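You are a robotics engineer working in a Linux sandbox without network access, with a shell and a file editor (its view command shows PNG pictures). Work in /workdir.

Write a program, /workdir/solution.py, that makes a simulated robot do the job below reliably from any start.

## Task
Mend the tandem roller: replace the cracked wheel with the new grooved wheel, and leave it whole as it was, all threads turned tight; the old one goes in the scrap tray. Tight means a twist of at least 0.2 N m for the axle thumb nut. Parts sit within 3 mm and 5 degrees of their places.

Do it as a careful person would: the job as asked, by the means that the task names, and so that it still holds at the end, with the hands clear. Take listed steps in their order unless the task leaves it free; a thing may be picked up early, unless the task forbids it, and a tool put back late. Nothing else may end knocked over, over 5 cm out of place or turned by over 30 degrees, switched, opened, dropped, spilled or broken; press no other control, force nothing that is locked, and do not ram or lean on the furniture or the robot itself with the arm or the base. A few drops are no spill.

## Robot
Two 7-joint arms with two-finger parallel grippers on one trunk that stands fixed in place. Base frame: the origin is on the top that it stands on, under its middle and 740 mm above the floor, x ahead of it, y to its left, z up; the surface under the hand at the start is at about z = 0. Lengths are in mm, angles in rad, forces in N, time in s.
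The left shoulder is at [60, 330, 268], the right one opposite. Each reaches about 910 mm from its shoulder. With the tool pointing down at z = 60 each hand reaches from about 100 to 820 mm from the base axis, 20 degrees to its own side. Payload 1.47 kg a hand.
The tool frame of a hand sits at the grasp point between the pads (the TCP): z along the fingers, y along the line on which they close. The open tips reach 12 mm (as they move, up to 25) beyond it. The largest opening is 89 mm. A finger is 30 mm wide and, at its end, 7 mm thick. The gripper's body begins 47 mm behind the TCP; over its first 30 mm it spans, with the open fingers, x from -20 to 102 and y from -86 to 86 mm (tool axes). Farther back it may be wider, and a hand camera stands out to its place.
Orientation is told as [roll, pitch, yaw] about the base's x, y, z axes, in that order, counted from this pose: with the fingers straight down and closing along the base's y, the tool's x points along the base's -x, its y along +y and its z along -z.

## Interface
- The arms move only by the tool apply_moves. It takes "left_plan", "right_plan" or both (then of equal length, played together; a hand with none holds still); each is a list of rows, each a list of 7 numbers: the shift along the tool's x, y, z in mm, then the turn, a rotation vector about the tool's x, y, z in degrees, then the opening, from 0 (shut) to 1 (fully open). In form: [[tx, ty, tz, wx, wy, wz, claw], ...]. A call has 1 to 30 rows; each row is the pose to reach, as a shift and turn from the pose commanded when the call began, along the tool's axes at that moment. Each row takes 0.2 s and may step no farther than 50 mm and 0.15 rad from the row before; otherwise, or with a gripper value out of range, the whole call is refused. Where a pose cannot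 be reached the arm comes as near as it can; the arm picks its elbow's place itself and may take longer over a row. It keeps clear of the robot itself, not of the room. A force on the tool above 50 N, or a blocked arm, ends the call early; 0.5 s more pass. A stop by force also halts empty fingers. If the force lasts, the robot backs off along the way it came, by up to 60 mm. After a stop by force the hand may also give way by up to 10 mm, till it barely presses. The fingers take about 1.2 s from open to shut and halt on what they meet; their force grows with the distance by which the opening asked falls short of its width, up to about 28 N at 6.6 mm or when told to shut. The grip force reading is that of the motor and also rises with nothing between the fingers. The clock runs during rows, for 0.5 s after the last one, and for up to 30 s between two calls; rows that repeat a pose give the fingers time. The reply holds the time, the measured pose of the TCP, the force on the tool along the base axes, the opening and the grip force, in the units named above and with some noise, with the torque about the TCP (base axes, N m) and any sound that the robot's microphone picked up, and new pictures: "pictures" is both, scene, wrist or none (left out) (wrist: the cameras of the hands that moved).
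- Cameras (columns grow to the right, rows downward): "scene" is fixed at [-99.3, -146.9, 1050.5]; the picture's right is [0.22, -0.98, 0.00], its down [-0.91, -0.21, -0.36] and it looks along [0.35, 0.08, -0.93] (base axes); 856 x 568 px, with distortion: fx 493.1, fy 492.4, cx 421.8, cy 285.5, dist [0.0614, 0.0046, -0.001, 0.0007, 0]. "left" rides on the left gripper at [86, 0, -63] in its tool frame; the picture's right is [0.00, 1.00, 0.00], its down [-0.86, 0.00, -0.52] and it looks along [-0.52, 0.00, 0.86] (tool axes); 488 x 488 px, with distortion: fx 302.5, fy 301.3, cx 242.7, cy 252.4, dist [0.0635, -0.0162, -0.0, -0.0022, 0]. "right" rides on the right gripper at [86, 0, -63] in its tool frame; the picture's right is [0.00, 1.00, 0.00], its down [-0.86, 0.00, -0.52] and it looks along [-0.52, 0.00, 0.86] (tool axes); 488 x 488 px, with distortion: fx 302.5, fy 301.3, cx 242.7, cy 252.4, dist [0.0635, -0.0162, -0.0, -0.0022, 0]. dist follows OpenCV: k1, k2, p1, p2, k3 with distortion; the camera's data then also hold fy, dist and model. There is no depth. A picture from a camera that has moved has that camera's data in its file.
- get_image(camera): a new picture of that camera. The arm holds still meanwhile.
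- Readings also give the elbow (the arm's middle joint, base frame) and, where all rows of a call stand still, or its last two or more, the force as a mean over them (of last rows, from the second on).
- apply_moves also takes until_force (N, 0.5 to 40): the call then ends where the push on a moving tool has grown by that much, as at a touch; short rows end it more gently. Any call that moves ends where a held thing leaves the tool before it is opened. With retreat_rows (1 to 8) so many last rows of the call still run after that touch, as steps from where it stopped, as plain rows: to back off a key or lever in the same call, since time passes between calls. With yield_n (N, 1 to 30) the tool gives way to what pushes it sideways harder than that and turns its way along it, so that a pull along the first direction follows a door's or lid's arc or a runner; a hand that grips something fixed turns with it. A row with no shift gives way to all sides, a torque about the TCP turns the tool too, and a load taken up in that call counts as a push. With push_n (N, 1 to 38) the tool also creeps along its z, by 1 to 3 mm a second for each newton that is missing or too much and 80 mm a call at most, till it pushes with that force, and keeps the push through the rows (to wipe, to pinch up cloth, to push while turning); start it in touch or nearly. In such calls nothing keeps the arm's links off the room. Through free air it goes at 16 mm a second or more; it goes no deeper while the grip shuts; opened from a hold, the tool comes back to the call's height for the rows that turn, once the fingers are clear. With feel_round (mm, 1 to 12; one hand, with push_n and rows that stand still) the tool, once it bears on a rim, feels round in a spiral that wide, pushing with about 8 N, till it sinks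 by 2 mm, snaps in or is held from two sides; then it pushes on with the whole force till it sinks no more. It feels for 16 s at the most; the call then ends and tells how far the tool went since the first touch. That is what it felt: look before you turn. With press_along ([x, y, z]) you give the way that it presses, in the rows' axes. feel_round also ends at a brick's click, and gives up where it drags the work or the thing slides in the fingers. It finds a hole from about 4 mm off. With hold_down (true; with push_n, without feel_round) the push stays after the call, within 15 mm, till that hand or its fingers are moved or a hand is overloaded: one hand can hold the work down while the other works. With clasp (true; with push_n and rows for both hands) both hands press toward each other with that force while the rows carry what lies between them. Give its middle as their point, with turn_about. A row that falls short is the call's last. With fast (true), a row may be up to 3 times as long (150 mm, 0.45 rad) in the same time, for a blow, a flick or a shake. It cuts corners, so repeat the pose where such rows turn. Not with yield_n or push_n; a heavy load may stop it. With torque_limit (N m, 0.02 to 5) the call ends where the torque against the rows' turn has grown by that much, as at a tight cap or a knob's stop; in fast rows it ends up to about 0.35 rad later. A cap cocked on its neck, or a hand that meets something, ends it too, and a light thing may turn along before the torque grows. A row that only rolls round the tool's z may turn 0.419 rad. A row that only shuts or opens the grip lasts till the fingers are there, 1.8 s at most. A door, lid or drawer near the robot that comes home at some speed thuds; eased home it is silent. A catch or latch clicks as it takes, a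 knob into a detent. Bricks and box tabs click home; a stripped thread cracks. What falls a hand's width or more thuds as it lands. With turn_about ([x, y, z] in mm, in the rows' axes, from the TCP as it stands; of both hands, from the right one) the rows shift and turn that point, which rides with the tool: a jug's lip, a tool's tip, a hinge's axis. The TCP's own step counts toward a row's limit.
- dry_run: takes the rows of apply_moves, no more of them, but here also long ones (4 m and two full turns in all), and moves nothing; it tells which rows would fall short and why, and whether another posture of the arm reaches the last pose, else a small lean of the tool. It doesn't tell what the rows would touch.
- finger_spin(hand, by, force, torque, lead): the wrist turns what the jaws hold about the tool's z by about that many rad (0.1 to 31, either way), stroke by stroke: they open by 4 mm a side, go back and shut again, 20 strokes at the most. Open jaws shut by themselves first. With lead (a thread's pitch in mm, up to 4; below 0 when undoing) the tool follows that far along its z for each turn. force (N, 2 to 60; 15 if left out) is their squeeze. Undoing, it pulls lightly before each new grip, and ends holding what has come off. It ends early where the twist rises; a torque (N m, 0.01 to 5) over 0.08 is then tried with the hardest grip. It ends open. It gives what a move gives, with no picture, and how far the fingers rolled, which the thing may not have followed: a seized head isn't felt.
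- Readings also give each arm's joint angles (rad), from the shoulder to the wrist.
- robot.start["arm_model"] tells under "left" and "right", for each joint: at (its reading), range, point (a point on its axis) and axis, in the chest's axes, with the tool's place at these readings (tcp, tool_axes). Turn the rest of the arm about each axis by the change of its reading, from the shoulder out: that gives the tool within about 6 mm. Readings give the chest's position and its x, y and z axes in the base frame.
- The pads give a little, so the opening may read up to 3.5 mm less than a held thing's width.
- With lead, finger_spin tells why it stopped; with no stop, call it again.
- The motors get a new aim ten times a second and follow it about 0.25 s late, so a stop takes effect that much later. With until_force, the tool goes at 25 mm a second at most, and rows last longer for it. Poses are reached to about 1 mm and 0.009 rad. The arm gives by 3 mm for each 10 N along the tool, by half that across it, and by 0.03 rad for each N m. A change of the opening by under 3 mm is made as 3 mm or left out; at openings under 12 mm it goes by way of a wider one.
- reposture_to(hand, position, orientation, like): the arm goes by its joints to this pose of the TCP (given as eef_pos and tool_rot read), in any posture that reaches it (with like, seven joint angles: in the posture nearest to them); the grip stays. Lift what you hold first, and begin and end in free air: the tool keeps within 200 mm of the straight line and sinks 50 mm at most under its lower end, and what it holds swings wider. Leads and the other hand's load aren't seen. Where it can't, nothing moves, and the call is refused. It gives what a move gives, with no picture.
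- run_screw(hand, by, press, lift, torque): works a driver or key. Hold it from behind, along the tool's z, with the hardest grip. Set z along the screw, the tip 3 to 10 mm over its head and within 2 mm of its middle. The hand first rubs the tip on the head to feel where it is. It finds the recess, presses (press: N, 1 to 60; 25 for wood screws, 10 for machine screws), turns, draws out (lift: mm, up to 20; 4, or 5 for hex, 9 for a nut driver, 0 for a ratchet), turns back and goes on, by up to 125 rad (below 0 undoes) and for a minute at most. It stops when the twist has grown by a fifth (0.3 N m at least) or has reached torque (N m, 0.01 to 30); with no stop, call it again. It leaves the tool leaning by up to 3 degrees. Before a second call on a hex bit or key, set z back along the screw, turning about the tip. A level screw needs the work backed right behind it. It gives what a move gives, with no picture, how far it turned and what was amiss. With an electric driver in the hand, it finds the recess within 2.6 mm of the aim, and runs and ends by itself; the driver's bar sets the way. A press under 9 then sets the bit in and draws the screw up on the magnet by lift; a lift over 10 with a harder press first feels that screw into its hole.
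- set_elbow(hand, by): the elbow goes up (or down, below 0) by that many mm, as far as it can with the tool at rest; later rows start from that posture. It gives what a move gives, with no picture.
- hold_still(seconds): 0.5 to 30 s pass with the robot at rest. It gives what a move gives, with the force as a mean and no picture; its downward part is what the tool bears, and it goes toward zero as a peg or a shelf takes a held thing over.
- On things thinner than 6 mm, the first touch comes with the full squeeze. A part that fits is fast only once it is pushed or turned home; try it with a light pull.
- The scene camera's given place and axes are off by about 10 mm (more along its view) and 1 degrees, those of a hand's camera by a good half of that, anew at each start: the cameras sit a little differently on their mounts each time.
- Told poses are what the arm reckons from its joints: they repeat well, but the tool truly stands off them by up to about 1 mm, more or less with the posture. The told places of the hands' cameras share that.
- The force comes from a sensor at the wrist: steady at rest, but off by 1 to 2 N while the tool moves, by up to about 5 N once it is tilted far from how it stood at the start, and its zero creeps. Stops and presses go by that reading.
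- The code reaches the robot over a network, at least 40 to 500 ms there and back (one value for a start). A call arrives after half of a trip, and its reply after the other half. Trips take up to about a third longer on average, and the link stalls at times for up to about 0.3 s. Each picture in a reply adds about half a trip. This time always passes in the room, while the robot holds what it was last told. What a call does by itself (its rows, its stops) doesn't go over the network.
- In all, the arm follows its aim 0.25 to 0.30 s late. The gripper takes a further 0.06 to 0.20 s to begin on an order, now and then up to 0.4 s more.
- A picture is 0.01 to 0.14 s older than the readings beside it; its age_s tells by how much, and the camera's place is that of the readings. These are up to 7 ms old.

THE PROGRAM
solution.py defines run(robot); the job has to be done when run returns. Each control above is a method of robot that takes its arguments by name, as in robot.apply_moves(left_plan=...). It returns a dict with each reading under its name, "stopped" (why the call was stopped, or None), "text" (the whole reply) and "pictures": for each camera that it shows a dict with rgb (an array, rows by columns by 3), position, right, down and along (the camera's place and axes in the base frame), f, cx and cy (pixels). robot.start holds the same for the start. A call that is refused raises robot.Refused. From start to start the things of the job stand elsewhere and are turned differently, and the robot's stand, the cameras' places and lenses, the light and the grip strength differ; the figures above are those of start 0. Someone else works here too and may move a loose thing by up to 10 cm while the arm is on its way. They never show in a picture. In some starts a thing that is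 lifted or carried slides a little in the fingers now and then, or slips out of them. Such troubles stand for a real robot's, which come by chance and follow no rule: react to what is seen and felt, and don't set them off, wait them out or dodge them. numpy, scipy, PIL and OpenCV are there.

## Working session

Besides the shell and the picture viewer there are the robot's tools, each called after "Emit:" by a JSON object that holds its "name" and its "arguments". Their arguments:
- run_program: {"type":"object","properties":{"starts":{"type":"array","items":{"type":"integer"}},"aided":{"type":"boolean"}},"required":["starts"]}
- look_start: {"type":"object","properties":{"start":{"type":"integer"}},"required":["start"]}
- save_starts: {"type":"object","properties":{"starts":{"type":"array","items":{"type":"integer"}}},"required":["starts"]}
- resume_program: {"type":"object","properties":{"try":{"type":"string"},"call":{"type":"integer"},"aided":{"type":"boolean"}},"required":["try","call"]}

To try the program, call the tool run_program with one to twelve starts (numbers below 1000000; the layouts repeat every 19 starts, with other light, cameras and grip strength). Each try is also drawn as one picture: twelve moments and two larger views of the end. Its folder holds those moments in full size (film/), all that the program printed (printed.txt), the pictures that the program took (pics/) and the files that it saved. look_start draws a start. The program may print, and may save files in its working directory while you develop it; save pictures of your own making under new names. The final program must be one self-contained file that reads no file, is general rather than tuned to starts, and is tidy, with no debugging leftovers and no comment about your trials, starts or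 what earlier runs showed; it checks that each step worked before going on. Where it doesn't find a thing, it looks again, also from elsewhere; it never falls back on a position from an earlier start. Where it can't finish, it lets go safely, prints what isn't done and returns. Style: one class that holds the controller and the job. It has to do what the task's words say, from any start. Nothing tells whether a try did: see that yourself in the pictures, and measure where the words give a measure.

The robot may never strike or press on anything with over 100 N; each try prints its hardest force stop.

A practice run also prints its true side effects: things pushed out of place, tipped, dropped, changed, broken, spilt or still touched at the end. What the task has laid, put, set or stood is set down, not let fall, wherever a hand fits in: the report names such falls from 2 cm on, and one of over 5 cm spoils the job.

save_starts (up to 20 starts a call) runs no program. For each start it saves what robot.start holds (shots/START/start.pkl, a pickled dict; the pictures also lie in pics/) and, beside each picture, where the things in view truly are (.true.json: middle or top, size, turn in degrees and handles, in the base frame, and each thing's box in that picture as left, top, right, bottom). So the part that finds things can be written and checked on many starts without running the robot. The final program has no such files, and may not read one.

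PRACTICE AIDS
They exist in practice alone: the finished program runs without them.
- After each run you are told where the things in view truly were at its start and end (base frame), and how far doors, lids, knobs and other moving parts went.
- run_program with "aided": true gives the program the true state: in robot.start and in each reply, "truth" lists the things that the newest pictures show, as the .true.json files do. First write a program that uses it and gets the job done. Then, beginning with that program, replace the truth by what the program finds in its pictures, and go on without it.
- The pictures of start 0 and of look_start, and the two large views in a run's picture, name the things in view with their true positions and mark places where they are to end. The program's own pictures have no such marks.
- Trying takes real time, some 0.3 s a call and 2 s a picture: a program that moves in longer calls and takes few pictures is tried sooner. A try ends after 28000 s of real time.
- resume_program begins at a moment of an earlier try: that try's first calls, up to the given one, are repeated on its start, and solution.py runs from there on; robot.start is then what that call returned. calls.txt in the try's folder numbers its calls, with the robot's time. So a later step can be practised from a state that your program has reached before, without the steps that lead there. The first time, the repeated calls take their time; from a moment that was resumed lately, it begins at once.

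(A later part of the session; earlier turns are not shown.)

```bash
cd /workdir && cat src/a_head.py src/b_class.py
```

```text
"""Mend the tandem roller: swap its cracked wheel for the new one.

Lengths are in mm, angles in degrees, and poses are 4 x 4 matrices in the base frame.
A part's frame sits in the middle of its underside. The roller's frame sits on the bench
midway between its studs, with x along them and y toward its back wall. A hand's frame sits
at the TCP, with x toward its camera and z up the wrist.
"""
import re
from contextlib import suppress
from itertools import product
from types import SimpleNamespace

import cv2
import numpy as np
from numpy.linalg import inv, norm
from scipy.optimize import least_squares
from scipy.spatial.transform import Rotation

HANDS = ('left', 'right')
FLIP = np.diag([1.0, -1.0, -1.0, 1.0])      # between a hand's frame and its tool frame
FULL_OPENING = 88.9
WRIST_LIMIT = 146                           # roll either way from "camera away from the shoulder"
REACH = (212, 705)                          # of an upright hand, from its shoulder
HAND_LENGTH = 330                           # from the wrist joint to the TCP
PITCH_RANGE = (-28, 65)                     # how far a hand near the bench tips its camera up
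# Points on a finger: across it, then out from its pad and up from its tip
FINGER = [*product(range(-15, 16, 5), ((0, 0), (3.5, 0), (7, 0), (8, 9), (18, 40), (28, 55))),
          *product((-8, 0, 8), ((10, 7), (13, 7), (13, 17), (13, 28)))]
OPEN_X = 330                                # this far ahead a hand turns clear of the robot

STUD_X = 39
STUD_TOP = 48.5
COVER_Y = 8                                 # the cover's middle lies behind the studs
THREAD_START = 43                           # height of a nut's underside where the thread takes
TRAY_FLOOR = 4
LEAD = 1.0                                  # of the threads, for each turn
TIGHT = 0.2                                 # N m
BENCH_TONE = np.float32([-0.25, 0.04, 4.85])    # logs of red / green, blue / green and green


def pose(x=0.0, y=0.0, z=0.0, yaw=0.0):
    """An upright pose, or an array of them if the arguments are arrays."""
    x, y, z, yaw = np.broadcast_arrays(x, y, z, np.radians(yaw))
    out = np.zeros(x.shape + (4, 4))
    out[..., 0, 0] = out[..., 1, 1] = np.cos(yaw)
    out[..., 1, 0] = np.sin(yaw)
    out[..., 0, 1] = -np.sin(yaw)
    out[..., 2, 2] = out[..., 3, 3] = 1
    out[..., :3, 3] = np.stack([x, y, z], -1)
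    return out


def motion(steps):
    """Poses from rows of three shifts and a rotation vector."""
    steps = np.asarray(steps, float)
    out = pose(steps[..., 0], steps[..., 1], steps[..., 2])
    out[..., :3, :3] = Rotation.from_rotvec(steps[..., 3:], degrees=True).as_matrix()
    return out


def steps_of(poses):
    """Rows of three shifts and a rotation vector from poses."""
    turns = Rotation.from_matrix(poses[..., :3, :3]).as_rotvec(degrees=True)
    return np.concatenate([poses[..., :3, 3], turns], -1)


def placed(poses, points):
    """Points given in a frame, as they lie once that frame has these poses."""
    return points @ np.swapaxes(poses[..., :3, :3], -1, -2) + poses[..., None, :3, 3]


def raised(frame, by):
    return pose(z=by) @ frame


def apart(one, other):
    """The level distance between poses."""
    return norm(one[..., :2, 3] - other[..., :2, 3], axis=-1)


def wrap(angle):
    return (angle + 180) % 360 - 180


def yaw_and_lean(frame):
    """Split an orientation into a turn about the vertical and the lean that follows it."""
    axis = np.cross([0, 0, 1], frame[:3, 2])
    lean = axis / max(norm(axis), 1e-9) * np.degrees(np.arctan2(norm(axis), frame[2, 2]))
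    upright = motion([0, 0, 0, *-lean]) @ frame
    return np.degrees(np.arctan2(upright[1, 0], upright[0, 0])), lean


def yaw_of(frame):
    return yaw_and_lean(frame)[0]


def tilt_of(frame):
    return np.degrees(np.arccos(np.clip(frame[..., 2, 2], -1, 1)))


def pitched(angle):
    """A hand's own turn that tips its camera up."""
    return motion([0, 0, 0, 0, -angle, 0])


def levelling(up):
    """The pitch that turns a direction in the hand's frame straight up."""
    return wrap(np.degrees(np.arctan2(up[..., 0], up[..., 2])) - 45) + 45


def tip_depth(opening):
    """How far the fingers reach beyond the TCP."""
    return np.interp(opening, (27, 49, 62, 75, 89), (25, 22.4, 20, 17, 12))


def leaning(frame, lean):
    """The pose tipped about its own origin by a rotation vector in base axes."""
    return motion([*frame[:3, 3], *lean]) @ pose(*-frame[:3, 3]) @ frame


def ramp(values, zero, one):
    return np.clip((values - zero) / (one - zero), 0, 1)


def circle(radius, count=32):
    """Points round a level circle and their outward normals."""
    angles = np.linspace(0, 2 * np.pi, count, endpoint=False)
    normals = np.stack([np.cos(angles), np.sin(angles), 0 * angles], 1)
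    return radius * normals, normals


def ring(radius, x=0.0, y=0.0, z=0.0):
    points, normals = circle(radius, 24)
    return points + [x, y, z], normals


def rectangle(length, width, count=10):
    """Points round a level rectangle and their outward normals."""
    along = np.linspace(-0.9, 0.9, count)
    sides = [((x, y, 0), (x - y * t, y + x * t, 0))
             for x, y in ((1, 0), (0, 1), (-1, 0), (0, -1)) for t in along]
    normals, points = np.array(sides).transpose(1, 0, 2)
    return points * [length / 2, width / 2, 0], normals


def prism(outline, height, colour, bores=(), foot=0, **more):
    """An upright shape: its lower and upper outline, its body and the rims on its two faces."""
    points, normals = outline
    up = np.array([0, 0, height])
    rims = np.hstack([outline] + [ring(radius, x, y) for x, y, radius in bores])
    return SimpleNamespace(points=np.vstack([points + [0, 0, foot], points + up]),
                           normals=np.vstack([normals, normals]),
                           body=np.vstack([points, points + up]),
                           top=(rims[0] + up, rims[1]), underside=rims,
                           height=height, width=2 * points[:, 1].max(), colour=colour, **more)


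def sheet(length, width, slope):
    """A sheet that leans back from its foot, as a shape without thickness."""
    points, normals = rectangle(length, width, 14)
    tip = motion([0, 0, 0, slope, 0, 0])
    return SimpleNamespace(points=np.tile(placed(tip, points + [0, width / 2, 0]), (2, 1)),
                           normals=np.tile(placed(tip, normals), (2, 1)), colour='white')


# grasp: height of the TCP over a part's underside; band: the heights that the pads can hold;
# on_seat: this near to its seat it has passed all that can stop it; yaws: turns that differ
NUT = prism(circle(13.5), 16, 'brass', [(0, 0, 3)], foot=10,
            grasp=27.5, band=(6.5, 15.5), on_seat=2.5, yaws=[0])
NUT.underside = np.hstack([ring(13.5, z=6.5), ring(3.3)])           # its head stands on a boss
NUT.body = np.vstack([ring(7)[0], ring(13.5, z=6.5)[0], ring(13.5, z=16)[0]])
SPACER = prism(circle(11), 9, 'orange', [(0, 0, 5.2)],
               grasp=27.2, band=(0, 9), on_seat=3.5, yaws=[0])
NEW_WHEEL, OLD_WHEEL = (prism(circle(24), 14, colour, [(0, 0, 11), (0, 0, 5)],
                              grasp=24.5, band=(0, 14), on_seat=6, yaws=[0])
                        for colour in ('white', 'brown'))
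COVER = prism(rectangle(160, 46), 8.5, 'dark', [(x, -COVER_Y, 3.3) for x in (-STUD_X, STUD_X)],
              grasp=25, band=(0, 8.5), on_seat=6, yaws=range(0, 180, 6))
TRAY = prism(rectangle(130, 100), 30, 'red', yaws=range(0, 180, 10))
LEAFLET = sheet(420, 297, 63)
WHEEL_Z, SPACER_Z, COVER_Z, NUT_Z = 6, 20, 29, 37
SEARCH = np.vstack([np.zeros((2, 3)), circle(1.3, 6)[0], circle(2.6, 10)[0]])   # round a stud

# Solids as x, y, half length, half width, height, corner radius and steepness from the front
CARRIAGE_SOLIDS = [(0, COVER_Y, 80, 23, WHEEL_Z, 0, 99), (0, 29, 80, 2, COVER_Z, 0, 99),
                   *[(x, 0, 4, 4, STUD_TOP, 4, 99) for x in (-STUD_X, STUD_X)],
                   *[(x, y, 14.5, 11.5, 6, 0, 99) for x in (-82.5, 82.5) for y in (-20.5, 36.5)],
                   *[(x, y, 4, 4, 9, 4, 99) for x in (-88.5, 88.5) for y in (-23.5, 39.5)]]
TRAY_SOLIDS = [(0, 0, 65, 50, TRAY_FLOOR - 2, 0, 99),
               *[(x, 0, 3, 50, 30, 0, 99) for x in (-62.5, 62.5)],
               *[(0, y, 65, 3, 30, 0, 99) for y in (-47.5, 47.5)]]
LEAFLET_SOLIDS = [(0, 97, 212, 97, 267, 0, 2)]


class RollerMender:
    """Finds the things, takes the roller apart, swaps the wheel and builds it up again."""

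    def __init__(self, robot):
        self.robot = robot
        self.state = robot.start
        self.shoulder = {hand: np.add(robot.start['arm_model'][hand]['point'][0],
                                      robot.start['chest position'])[:2] for hand in HANDS}
        self.columns = [np.zeros(2), *self.shoulder.values()]       # the trunk and the arms' feet
        self.opening = dict.fromkeys(HANDS, FULL_OPENING)
        self.hand = self.main_hand = HANDS[0]
        self.load = self.grip = None        # the part in the hand, and its pose there
        self.grip_width = 0
        self.sure = True                    # whether that pose can be trusted
        self.mount = {}                     # how a camera sits off its told pose
        self.bench_tone = {}
        self.random = np.random.default_rng(0)
        self.roller = self.leaflet = self.tray = None
        self.overview = []
        self.parts = []
        self.new_wheel = self.cover = None
        self.nuts = self.spacers = self.wheels = ()     # one of each for each stud
        self.stud = None                    # the one with the cracked wheel
        self.cover_yaws = np.array([0, 180])    # of the hand on the cover, that work at the roller
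        self.taken = []                     # places on the bench that turned out not to be free
```

```bash
cd /workdir && cat src/c_motion.py
```

```text
    # ------------------------------------------------------------------ arm and gripper

    def command(self, name, **arguments):
        """Call the robot and keep its newest readings."""
        try:
            reply = getattr(self.robot, name)(**arguments)
        except self.robot.Refused as refusal:
            raise RuntimeError(f'a call was refused ({refusal})') from refusal
        if name not in ('dry_run', 'get_image'):
            self.state = reply
        return reply

    def reading(self, name):
        return np.array(self.state[f'{self.hand}_{name}'], float)

    def here(self):
        frame = pose(*self.reading('eef_pos'))
        frame[:3, :3] = Rotation.from_euler('xyz', self.reading('tool_rot')).as_matrix()
        return frame @ pose(yaw=180)

    def polar(self, frame, hand=None):
        """Distance and bearing of a place from the shoulder."""
        x, y = frame[:2, 3] - self.shoulder[hand or self.hand]
        return np.hypot(x, y), np.degrees(np.arctan2(y, x))

    def roll_at(self, frame):
        """The wrist's roll at a pose, counted from "camera away from the shoulder"."""
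        return wrap(yaw_of(frame) - self.polar(frame)[1])

    def rows(self, poses):
        """The plan that takes the hand from where it is through these poses."""
        steps = steps_of(FLIP @ inv(self.here()) @ np.array(poses) @ FLIP)
        for last, turn in zip(steps[:, 3:], steps[1:, 3:]):
            if norm(turn - last) > 180:         # count on past half a turn
                turn *= 1 - 360 / norm(turn)
        return [[*step, self.opening[self.hand] / FULL_OPENING] for step in steps.tolist()]

    def play(self, poses, **options):
        """Pass through the poses in one call; tell why it stopped early, if it did."""
        stopped = self.command('apply_moves', **{self.hand + '_plan': self.rows(poses)},
                               **options)['stopped']
        if 'left the tool' in (stopped or ''):
            self.command('hold_still', seconds=1.0)
        self.check_load()
        return stopped

    def check_load(self):
        """Note a part that has slipped out as lost, near where the hand is."""
        if self.load and self.reading('width') < 0.6 * self.grip_width:
            part, self.load = self.load, None
            part.pose, part.place = self.here() @ self.grip, 'lost'
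            raise RuntimeError('it left the fingers')

    def follow(self, poses):
        """Pass through the poses in free air and come to rest at the last one."""
        for first in range(0, len(poses), 29):
            leg = [self.here(), *poses[first:first + 29]]
            stopped = self.play(leg[1:] + leg[-1:])
            misses = norm(steps_of(inv(self.here()) @ np.array(leg)) * [1, 1, 1, 2, 2, 2], axis=1)
            if stopped or misses[-1] > 8:
                back = leg[:max(np.argmin(misses), 1)][::-1]
                self.play([*self.line(back[0]), *back[1:5]])
                raise RuntimeError(f'the arm did not get through ({stopped or "out of reach"})')

    def line(self, goal, step=25.0):
        """Poses on the straight way from here to the goal."""
        start = self.here()
        whole = steps_of(inv(start) @ goal)
        count = int(np.ceil(max(norm(whole[:3]) / step, norm(whole[3:]) / 7, 1)))
        return start @ motion(np.outer(np.arange(1, count + 1) / count, whole))

    def settle(self, goal):
        """Go to a pose nearby as exactly as the arm can."""
        for _ in range(4):
            miss = steps_of(inv(self.here()) @ goal)
            if norm(miss[:2]) < 0.55 and abs(miss[2]) < 0.8 and norm(miss[3:]) < 0.7:
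                break
            small = np.abs(miss) < 1.6
            self.follow(self.line(self.here() @ motion(np.where(small, 0.55, 1) * miss)))

    def feel(self, goal, force, step=2.0):
        """Go slowly in a straight line; tell whether something stopped the hand."""
        poses = self.line(goal, step)
        return any(self.play(poses[first:first + 30], until_force=force)
                   for first in range(0, len(poses), 30))

    def roll(self, angle, climb=0.0, step=23.5, **options):
        """Turn the hand about its own axis; tell whether the turn was stopped."""
        count = int(np.ceil(abs(angle) / step + 1e-6))
        share = np.append(np.arange(1, count + 1) / count, 1)
        return self.play(self.here() @ pose(z=climb * share, yaw=angle * share), **options)

    def jaws(self, opening):
        self.opening[self.hand] = opening
        self.play([self.here()])

    def first_short(self, poses):
        """The index of the first pose that the arm could not reach, or None."""
        text = self.command('dry_run', **{self.hand + '_plan': self.rows(poses)})['text']
        short = re.search(r'fall short: rows? (\d+)', text)
        return int(short.group(1)) - 1 if short else None

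    def home(self):
        """The pose in which the upper arm stands upright, high over everything."""
        x, y = self.shoulder[self.hand]
        return pose(x + 412, y, 509, 0)

    def take_posture(self, twist=0.0):
        """At home, bring the elbow to the top; a twist swings the shoulder's housing aside."""
        self.command('reposture_to', hand=self.hand, position=self.home()[:3, 3].tolist(),
                     orientation=[0.0, 0.0, np.pi], like=[twist, 0.0, -twist, 1.2, 0.0, 1.9, 0.0])

    def rise(self):
        """Go straight up over everything, as far as the arm reaches with ease."""
        upward = self.line(raised(self.here(), 520 - self.here()[2, 3]), step=20)
        self.follow(upward[:self.first_short(upward)][:-2])

    def get_ready(self):
        """Rise, unwind the wrist and go home."""
        self.rise()
        wound = np.degrees(self.reading('joint angles')[6])
        self.roll(-wound if self.hand == 'left' else wound)
        self.travel(self.home())
        self.take_posture()

    def use(self, hand):
        """Put the working arm away and work with this one."""
        if hand != self.hand:
            self.travel(self.home())
            self.take_posture(twist=np.pi / 2)
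            self.hand = hand
            self.take_posture()

    # ------------------------------------------------------------------ room to move

    def hull(self, opening):
        """Points that outline the hand and what it holds, in the hand's frame."""
        points = [(x, side * (opening / 2 + out), up - tip_depth(opening))
                  for x, (out, up) in FINGER for side in (-1, 1)]
        points += [(x, y, z) for z in (47, 90, 130) for x, y in (
            (-25, -70), (25, -70), (-25, 70), (25, 70), (-35, 0), (65, -35), (65, 35),
            (102, -30), (102, 0), (102, 30))]
        points += product((-52,), (-20, 20), (70, 100))
        for radius, z in ((55, 170), (55, 220), (80, 270), (115, HAND_LENGTH)):
            points += list(circle(radius, 8)[0] + [0, 0, z])
        if self.load:
            points += list(placed(self.grip, self.load.shape.body[::2]))
        return np.array(points, float)

    def solids(self, but=None):
        """What stands about, as pairs of a frame and the solids in it."""
        fixed = [(self.leaflet, LEAFLET_SOLIDS), (self.tray, TRAY_SOLIDS)]
        places = ['bench', 'tray']
        if but is None or but.place != 'roller':
            fixed.append((self.roller, CARRIAGE_SOLIDS))
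            places.append('roller')
        for part in self.parts:
            if part.place in places and part is not but:
                length, width = np.abs(part.shape.points[:, :2]).max(0)
                fixed.append((part.pose, [(0, 0, length, width, part.pose[2, 3] + part.shape.height,
                                           0 if part.shape is COVER else width, 99)]))
        return [(frame, solids) for frame, solids in fixed if frame is not None]

    def depth_in(self, points, margin, but=None):
        """How far each point would have to rise to clear what stands within a margin of it."""
        depth = np.full(points.shape[:-1], -np.inf)
        for frame, solids in self.solids(but):
            x, y = np.moveaxis((points[..., :2] - frame[:2, 3]) @ frame[:2, :2], -1, 0)
            for at_x, at_y, length, width, height, corner, steepness in solids:
                off = np.hypot(np.maximum(np.abs(x - at_x) - length + corner, 0),
                               np.maximum(np.abs(y - at_y) - width + corner, 0)) - corner
                top = np.minimum(height, steepness * (y - at_y + width + margin))
                depth = np.where(off < margin, np.maximum(depth, top - points[..., 2]), depth)
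        return depth

    def overlap(self, poses, opening, margin, but=None):
        """How far the hand at each pose would have to rise to keep a margin from everything."""
        return self.depth_in(placed(np.array(poses), self.hull(opening)), margin, but).max(-1)

    def rise_needed(self, poses, hull, margin, but):
        """How far a hull at each pose would have to rise to clear the bench and all on it."""
        points = placed(poses, hull)
        return np.maximum(self.depth_in(points, margin, but), -points[..., 2]).max(-1)

    def clearance(self, poses, opening, but=None):
        """The widest of a few margins that the hand keeps at each pose, or 0."""
        return np.max([margin * (self.overlap(poses, opening, margin, but) <= 0)
                       for margin in (25, 14, 8, 4, 1)], 0)

    def swing(self, start, goal):
        """Poses that swing round the shoulder from the start to the goal, as low as is safe."""
        ends = []
        for frame in (start, goal):
            ends.append([*self.polar(frame), frame[2, 3], self.roll_at(frame),
                         *yaw_and_lean(frame)[1]])
        change = np.subtract(ends[1], ends[0])
        change[1] = wrap(change[1])
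        length = np.hypot(change[0], np.radians(change[1]) * max(ends[0][0], ends[1][0]))
        turn = np.hypot(change[1] + change[3], norm(change[4:]))
        count = int(np.ceil(max(np.hypot(length, change[2]) / 32, turn / 7.5, 1)))
        poses = []
        for share in np.linspace(0, 1, count + 1):
            radius, bearing, z, roll, *lean = ends[0] + share * change
            frame = pose(*self.shoulder[self.hand], z, bearing) @ pose(radius, yaw=roll)
            poses.append(leaning(frame, lean))
        lift = np.maximum(self.overlap(poses, self.opening[self.hand], 24) + 9, 0)
        spacing = np.abs(np.subtract.outer(range(count + 1), range(count + 1)))
        lift = (lift - 12 * np.maximum(spacing - 1, 0)).max(1).clip(0)
        up = np.linspace(0, lift[0], int(lift[0] / 25) + 2)[1:]
        down = np.linspace(lift[-1], 0, int(lift[-1] / 25) + 2)
        return ([raised(start, by) for by in up if by > 0]
                + [raised(frame, by) for frame, by in zip(poses[1:], lift[1:])]
                + [raised(goal, by) for by in down if lift[-1] > 0])

    def route(self, goal, *onward):
        """A way to the goal that the arm can take and go on from, or None."""
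        if abs(self.roll_at(goal)) > WRIST_LIMIT:
            return None
        start = self.here()
        turn = self.roll_at(goal) - self.roll_at(start)
        hub = pose(OPEN_X, np.mean([start[1, 3], goal[1, 3]]), max(start[2, 3], goal[2, 3], 110))
        hub = hub @ pose(yaw=self.polar(hub)[1] + self.roll_at(start))
        for stops in ([], [hub, hub @ pose(yaw=turn)]):
            stops = [start, *stops, goal]
            poses = [frame for ends in zip(stops, stops[1:]) for frame in self.swing(*ends)]
            tried = poses[::-(1 + len(poses) // (29 - len(onward)))][::-1]
            if self.first_short(tried + list(onward)) is None:
                return poses
        return None

    def travel(self, goal):
        """Go to a pose over whatever stands between, and keep the arm in its usual posture."""
        poses = self.route(goal)
        if poses is None:
            raise RuntimeError('the arm finds no way there')
        self.follow(poses)
        plane = pose(*self.shoulder[self.hand], 0, self.polar(goal)[1])
        if self.load is None and tilt_of(goal) < 5 and self.reading('joint angles')[5] < 0:
            self.rise()                         # the wrist has flipped over
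            self.take_posture()
            self.travel(goal)
        elif abs(placed(inv(plane), self.reading('elbow'))[0, 1]) > 70:
            self.command('set_elbow', hand=self.hand, by=200)
            self.check_load()

    def wrist_is_free(self, goal):
        """Whether the wrist keeps off the robot and stays bent the usual way at this pose."""
        wrist = goal @ pose(z=HAND_LENGTH)
        radius = self.polar(wrist)[0]
        least = max(min(self.polar(goal)[0] - 90, 550), 140 + 3 * tilt_of(goal))
        return (least < radius < REACH[1]
                and min(norm(wrist[:2, 3] - column) for column in self.columns) > 210)

    def least_lean(self, frame, hand=None):
        """How far the fingers must point outward (or inward, below 0) to get to a place."""
        radius = self.polar(frame, hand)[0]
        beyond = radius - np.clip(radius, *REACH)
        return np.degrees(np.arcsin(np.clip(beyond / HAND_LENGTH, -1, 1)))

    def outward(self, frame, angle):
        """The pose tipped so that the fingers point away from the shoulder."""
        bearing = np.radians(self.polar(frame)[1])
        return leaning(frame, angle * np.array([np.sin(bearing), -np.cos(bearing), 0]))
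```

```bash
cd /workdir && cat src/d_vision.py
```

```text
    # ------------------------------------------------------------------ pictures

    def look(self, camera=None):
        camera = camera or self.hand
        return self.view(camera, self.command('get_image', camera=camera)['pictures'][camera])

    def view(self, camera, picture):
        """A picture with its camera's pose and, for each colour, how much each pixel has it."""
        told = np.eye(4)
        told[:3] = np.column_stack([picture[key] for key in ('right', 'down', 'along', 'position')])
        logs = np.log(cv2.GaussianBlur(picture['rgb'].astype(np.float32), (0, 0), 0.7) + 6)
        tones = np.dstack([logs[..., 0] - logs[..., 1], logs[..., 2] - logs[..., 1], logs[..., 1]])
        red, blue, light = cv2.split(tones)
        bluish = (blue - red > 0.15) & (blue > -0.12) & (red < -0.08) & (light > 3.8)
        if bluish.mean() > 0.03:
            self.bench_tone[camera] = np.median(tones[bluish], 0)
        glare = ramp(logs[..., :2].min(-1), np.log(240), np.log(254)) * ramp(blue, -0.04, -0.1)
        red, blue, light = cv2.split(tones - self.bench_tone.get(camera, BENCH_TONE))
        warm = ramp(red, 0.09, 0.17)
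        neutral = warm * ramp(red, 0.47, 0.39) * ramp(blue, -0.5, -0.38)
        glint = np.maximum(glare, ramp(light, 0.25, 0.45) * warm * ramp(blue, -0.2, -0.35))
        layers = dict(
            bench=(1 - warm) * ramp(red, -0.25, -0.17) * ramp(blue, -0.25, -0.15)
            * ramp(light, -1.4, -1.1),
            white=neutral * ramp(light, -0.7, -0.4),
            dark=neutral * ramp(light, 0.1, -0.2),
            brass=np.maximum(glint, ramp(blue, -0.55, -0.8) * ramp(red, 0.22, 0.3)
                             * ramp(red, 0.8, 0.65)),
            brown=ramp(red, 0.34, 0.46) * ramp(red, 0.95, 0.8) * ramp(blue, -0.95, -0.8)
            * ramp(light, 0.2, -0.1),
            orange=ramp(red, 0.5, 0.72) * ramp(blue, -0.25, -0.42),
            red=ramp(red, 0.55, 0.85) * ramp(blue, -0.7, -0.5),
            logs=logs)
        return SimpleNamespace(camera=camera, told=told, layers=layers, dist=picture['dist'],
                               focal=(picture['f'], picture['fy']),
                               centre=(picture['cx'], picture['cy']))

    def project(self, view, points, mount=None):
        """The pixels of points; those far outside of the view land outside of the picture."""
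        mount = self.mount.get(view.camera, np.eye(4)) if mount is None else mount
        camera = view.told @ mount
        x, y, z = np.moveaxis((points - camera[:3, 3]) @ camera[:3, :3], -1, 0)
        z = np.maximum(z, 1e-3)
        x, y = np.clip(x / z, -1.3, 1.3), np.clip(y / z, -1.3, 1.3)
        k1, k2, p1, p2, k3 = view.dist
        rr = x * x + y * y
        stretch = 1 + rr * (k1 + rr * (k2 + rr * k3)) + 2 * (p1 * y + p2 * x)
        distorted = np.stack([x * stretch + p2 * rr, y * stretch + p1 * rr], -1)
        return distorted * view.focal + view.centre

    @staticmethod
    def read(layer, pixels):
        """A layer's values at rows of pixels; 0 outside of the picture."""
        pixels = pixels.astype(np.float32)
        return np.concatenate([cv2.remap(layer, pixels[first:first + 30000], None, cv2.INTER_LINEAR)
                               for first in range(0, len(pixels), 30000)])

    def sample(self, view, layer, poses, points):
        """A layer's values at the points for each of the poses."""
        return self.read(view.layers[layer],
                         self.project(view, placed(poses.reshape(-1, 4, 4), points)))

    def outline_match(self, view, shape, poses, margin, ground=None):
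        """The share of the silhouette that has the shape's colour inside and the ground outside."""
        def values_at(layer, shift):
            values = self.sample(view, layer, poses, shape.points + shift * shape.normals)
            return values.reshape(len(values), 2, -1)
        outside = values_at(ground, margin) if ground else 1 - values_at(shape.colour, margin)
        return (values_at(shape.colour, -margin).min(1) * outside.max(1)).mean(1)

    def rim_match(self, view, face, poses):
        """How sharply the picture changes across the rims of a face."""
        inner, outer = (self.sample(view, 'logs', poses, face[0] + shift * face[1])
                        for shift in (-0.5, 0.5))
        change = norm(inner - outer, axis=-1)
        return (change / (change + 0.6)).mean(1)

    def body_match(self, view, shape, poses, margin):
        """How well the silhouette of a shape stands out, whichever way up it lies."""
        pixels = self.project(view, placed(poses, shape.body[::2]))
        farthest = (pixels @ circle(1, 16)[0][:, :2].T).argmax(1)
        corners = np.take_along_axis(pixels, farthest[..., None], 1)
        sides = np.roll(corners, -1, 1) - corners
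        lengths = norm(sides, axis=-1) + 1e-6
        scale = view.focal[0] / norm(poses[:, :3, 3] - view.told[:3, 3], axis=1)
        outward = sides[..., ::-1] * [1, -1] * (margin * scale[:, None] / lengths)[..., None]
        layer = view.layers[shape.colour] + 0.5 * (1 - view.layers['bench'])
        steps = [self.read(layer, edge - outward) - self.read(layer, edge + outward)
                 for edge in (corners + share * sides for share in (0.17, 0.5, 0.83))]
        return (np.mean(steps, 0) * lengths).sum(1) / lengths.sum(1)

    def face_match(self, view, shape, poses):
        """How well the rims show on the face that is turned to the camera."""
        ray = view.told[:3, 3] - poses[:, :3, 3]
        facing = (ray * poses[:, :3, 2]).sum(1) / norm(ray, axis=1)
        return sum(ramp(side * facing, 0.1, 0.3) * (self.rim_match(view, face, poses) - 0.25)
                   for side, face in ((1, shape.top), (-1, shape.underside)))

    def roller_match(self, view, poses, margin):
        """Two nuts on a dark cover, with bench all round."""
        nuts = [self.outline_match(view, NUT, poses @ pose(x, 0, NUT_Z), margin)
                for x in (-STUD_X, STUD_X)]
        cover = self.outline_match(view, COVER, poses @ pose(0, COVER_Y, COVER_Z), margin, 'bench')
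        around = self.sample(view, 'bench', poses, rectangle(230, 130)[0]).mean(1)
        return (nuts[0] * nuts[1] * cover * around) ** 0.25

    def refine(self, match, start, spread, rounds=6, count=200):
        """Draw poses ever closer round the best ones; give the result and how well it matches."""
        middle, scatter = np.zeros(6), np.diag(np.square(spread)).astype(float)
        for _ in range(rounds):
            steps = self.random.multivariate_normal(middle, scatter, count)
            best = steps[np.argsort(match(start @ motion(steps)))[-count // 8:]]
            middle, scatter = best.mean(0), 0.85 * np.cov(best.T) + 0.15 * scatter
        frame = start @ motion(middle)
        return frame, float(match(frame[None])[0])

    def sharpen(self, view, shape, start, spread, ground=None):
        """Fit an upright shape that lies near a pose: by its silhouette, then by its rims."""
        def match(poses, margins, weight):
            return weight * self.rim_match(view, shape.top, poses) + sum(
                self.outline_match(view, shape, poses, margin, ground) for margin in margins)
        frame, _ = self.refine(lambda poses: match(poses, (4.5, 2), 1.5), start, spread)
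        frame, _ = self.refine(lambda poses: match(poses, (1.2,), 5), frame,
                               np.minimum(spread, [0.8, 0.8, 0.8, 2, 2, 0.5]))
        return frame, float(match(frame[None], (5 if shape is TRAY else 3,), 0)[0])

    @staticmethod
    def ways_to_lie(shape):
        """A few turns of a shape to search for it with, and many to fit it with."""
        if shape is COVER:
            few = [pose(yaw=yaw) @ motion([0, 0, 0, *lean, 0]) for yaw in range(0, 360, 15)
                   for lean in ((0, 7), (0, 28), (45, 0), (80, 0))]
            many = [pose(yaw=yaw) @ motion([0, 0, 0, roll, pitch, 0]) for yaw in range(0, 360, 6)
                    for roll in (-66, -44, -22, 0, 22, 44, 66, 90)
                    for pitch in (-30, -15, 0, 15, 30)]
        else:
            few = [pose(), *(pose(yaw=[0, 45, 90, 135]) @ pitched(90))]
            many = [pose(), pitched(180)]
            many += [pose(yaw=yaw) @ pitched(tilt) for yaw in range(0, 360, 20)
                     for tilt in (20, 41, 65, 90, 120, 150)]
        return np.array(few), np.array(many)

    def fit_any_way_up(self, views, shape, middles, others):
        """The best match and pose of a shape near one of these places, but for the known ones."""
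        to_foot, middle = pose(z=-np.mean(shape.band)), [0, 0, shape.height / 2, 1]

        def coarse(poses, margin=4):
            known = sum(norm((poses @ to_foot - other)[:, :3] @ middle, axis=1) < 0.7 * shape.width
                        for other in others)
            return np.mean([self.body_match(view, shape, poses @ to_foot, margin)
                            for view in views], 0) - known

        def fine(poses):
            sunk = np.maximum(-1 - placed(poses @ to_foot, shape.body[::4])[..., 2].min(1), 0)
            faces = np.mean([self.face_match(view, shape, poses @ to_foot) for view in views], 0)
            return (coarse(poses, 1.2) + coarse(poses, 3)) / 2 + 2 * faces - 0.1 * sunk

        few, many = self.ways_to_lie(shape)
        poses = (middles[:, None] @ few).reshape(-1, 4, 4)
        matches = np.concatenate([coarse(poses[first:first + 2000])
                                  for first in range(0, len(poses), 2000)])
        fits = []
        for _ in range(2):
            best = poses[np.argmax(matches)]
            matches[apart(poses, best) < 0.6 * shape.width] = -1
            best, _ = self.refine(coarse, best, [3, 3, 3, 8, 8, 3], 4, 100)
            turned = pose(*best[:3, 3]) @ many
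            values = fine(turned)
            for _ in range(5):
                start = turned[np.argmax(values)]
                values[norm(turned[:, :3, :3] - start[:3, :3], axis=(1, 2)) < 0.8] = -9
                fits.append(self.refine(fine, start, [1.5, 1.5, 1.5, 8, 8, 2], 6, 100))
        turned_over = to_foot @ pose(z=shape.height) @ pitched(180) @ inv(to_foot)
        for spread in ([1.5, 1.5, 2, 9, 9, 2], [1, 1, 1.5, 6, 6, 1], [0.5, 0.5, 0.5, 3, 3, 1]):
            best, _ = max(fits, key=lambda fit: fit[1])
            fits += [self.refine(fine, start, spread, 8) for start in (best, best @ turned_over)]
        frame, match = max(fits, key=lambda fit: fit[1])
        return match, frame @ to_foot

    @staticmethod
    def grid(centre, radius, step, z=0.0):
        """Upright poses that fill a circle round a place."""
        x, y = np.mgrid[-radius:radius + 1:step, -radius:radius + 1:step].reshape(2, -1)
        near = np.hypot(x, y) <= radius
        return pose(centre[0, 3] + x[near], centre[1, 3] + y[near], z)

    def sightings(self, view, shape, places, margin, ground='bench', count=4):
        """The few best matches of a shape at these places, well apart, as (match, pose)."""
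        inside = shape.points[len(shape.points) // 2:] * [0.7, 0.3, 1]
        places = places[self.sample(view, shape.colour, places, inside[::8]).mean(1) > 0.25]
        poses = (places[:, None] @ pose(yaw=list(shape.yaws))).reshape(-1, 4, 4)
        found = []
        matches = self.outline_match(view, shape, poses, margin, ground) if len(poses) else []
        while len(found) < count and np.max(matches, initial=0) > 0.15:
            best = np.argmax(matches)
            found.append((float(matches[best]), poses[best]))
            matches[apart(poses, poses[best]) < 0.8 * shape.width] = 0
        return found

    def roller_sightings(self, view, places):
        """Matches of the roller, as (match, pose), found by way of its nuts."""
        found = []
        for _, nut in self.sightings(view, NUT, raised(places, NUT_Z), 4, None, count=12):
            poses = raised(nut, -NUT_Z) @ pose(yaw=np.arange(0, 360, 4)) @ pose(STUD_X)
            poses = np.concatenate([poses, poses @ pose(yaw=180)])
            matches = self.roller_match(view, poses, 4)
            if matches.max() > 0.3:
                frame, match = self.refine(lambda tried: self.roller_match(view, tried, 3),
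                                           poses[np.argmax(matches)], [2, 2, 0, 0, 0, 2], 3, 80)
                found.append((match, frame))
        return found

    @staticmethod
    def agreed(sightings):
        """Places sorted by how strongly the views agree on them, from a list for each view."""
        left = [found for in_view in sightings for found in in_view]

        def support(frame):
            return sum(max([match ** 3 for match, other in in_view if apart(frame, other) < 35],
                           default=0) for in_view in sightings)
        places = []
        for _, frame in sorted(left, key=lambda found: -support(found[1]) - found[0]):
            if all(apart(frame, other) > 45 for other in places):
                places.append(frame)
        return places

    def find_leaflet(self, views):
        """The leaflet's easel, as the pose of the middle of its foot, or None."""
        def match(poses, margin):
            total = 0
            for view in views:
                inner, outer = (self.sample(view, 'white', poses, edge[:56:2])
                                for edge in (LEAFLET.points - margin * LEAFLET.normals,
                                             LEAFLET.points + margin * LEAFLET.normals))
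                front = self.sample(view, 'bench', poses, foot - [0, margin, 0])
                back = self.sample(view, 'white', poses, foot + [0, 0.45 * margin, 0.9 * margin])
                total = total + (inner - outer).mean(1) + (front * back).mean(1)
            return total
        foot = np.outer(np.linspace(-190, 190, 8), [1, 0, 0])
        places = self.grid(self.roller, 520, 30)
        poses = (places[:, None] @ pose(yaw=np.arange(0, 360, 15))).reshape(-1, 4, 4)
        poses = poses[(inv(poses) @ self.roller)[:, 1, 3] < 0]
        fits = [self.refine(lambda tried: match(tried, 22) + match(tried, 8), poses[index],
                            [20, 15, 0, 0, 0, 6], 6, 120)
                for index in np.argsort(match(poses, 25))[-3:]]
        frame, value = max(fits, key=lambda fit: fit[1])
        self.note('leaflet', frame, value)
        return frame if value > 1 else None
```

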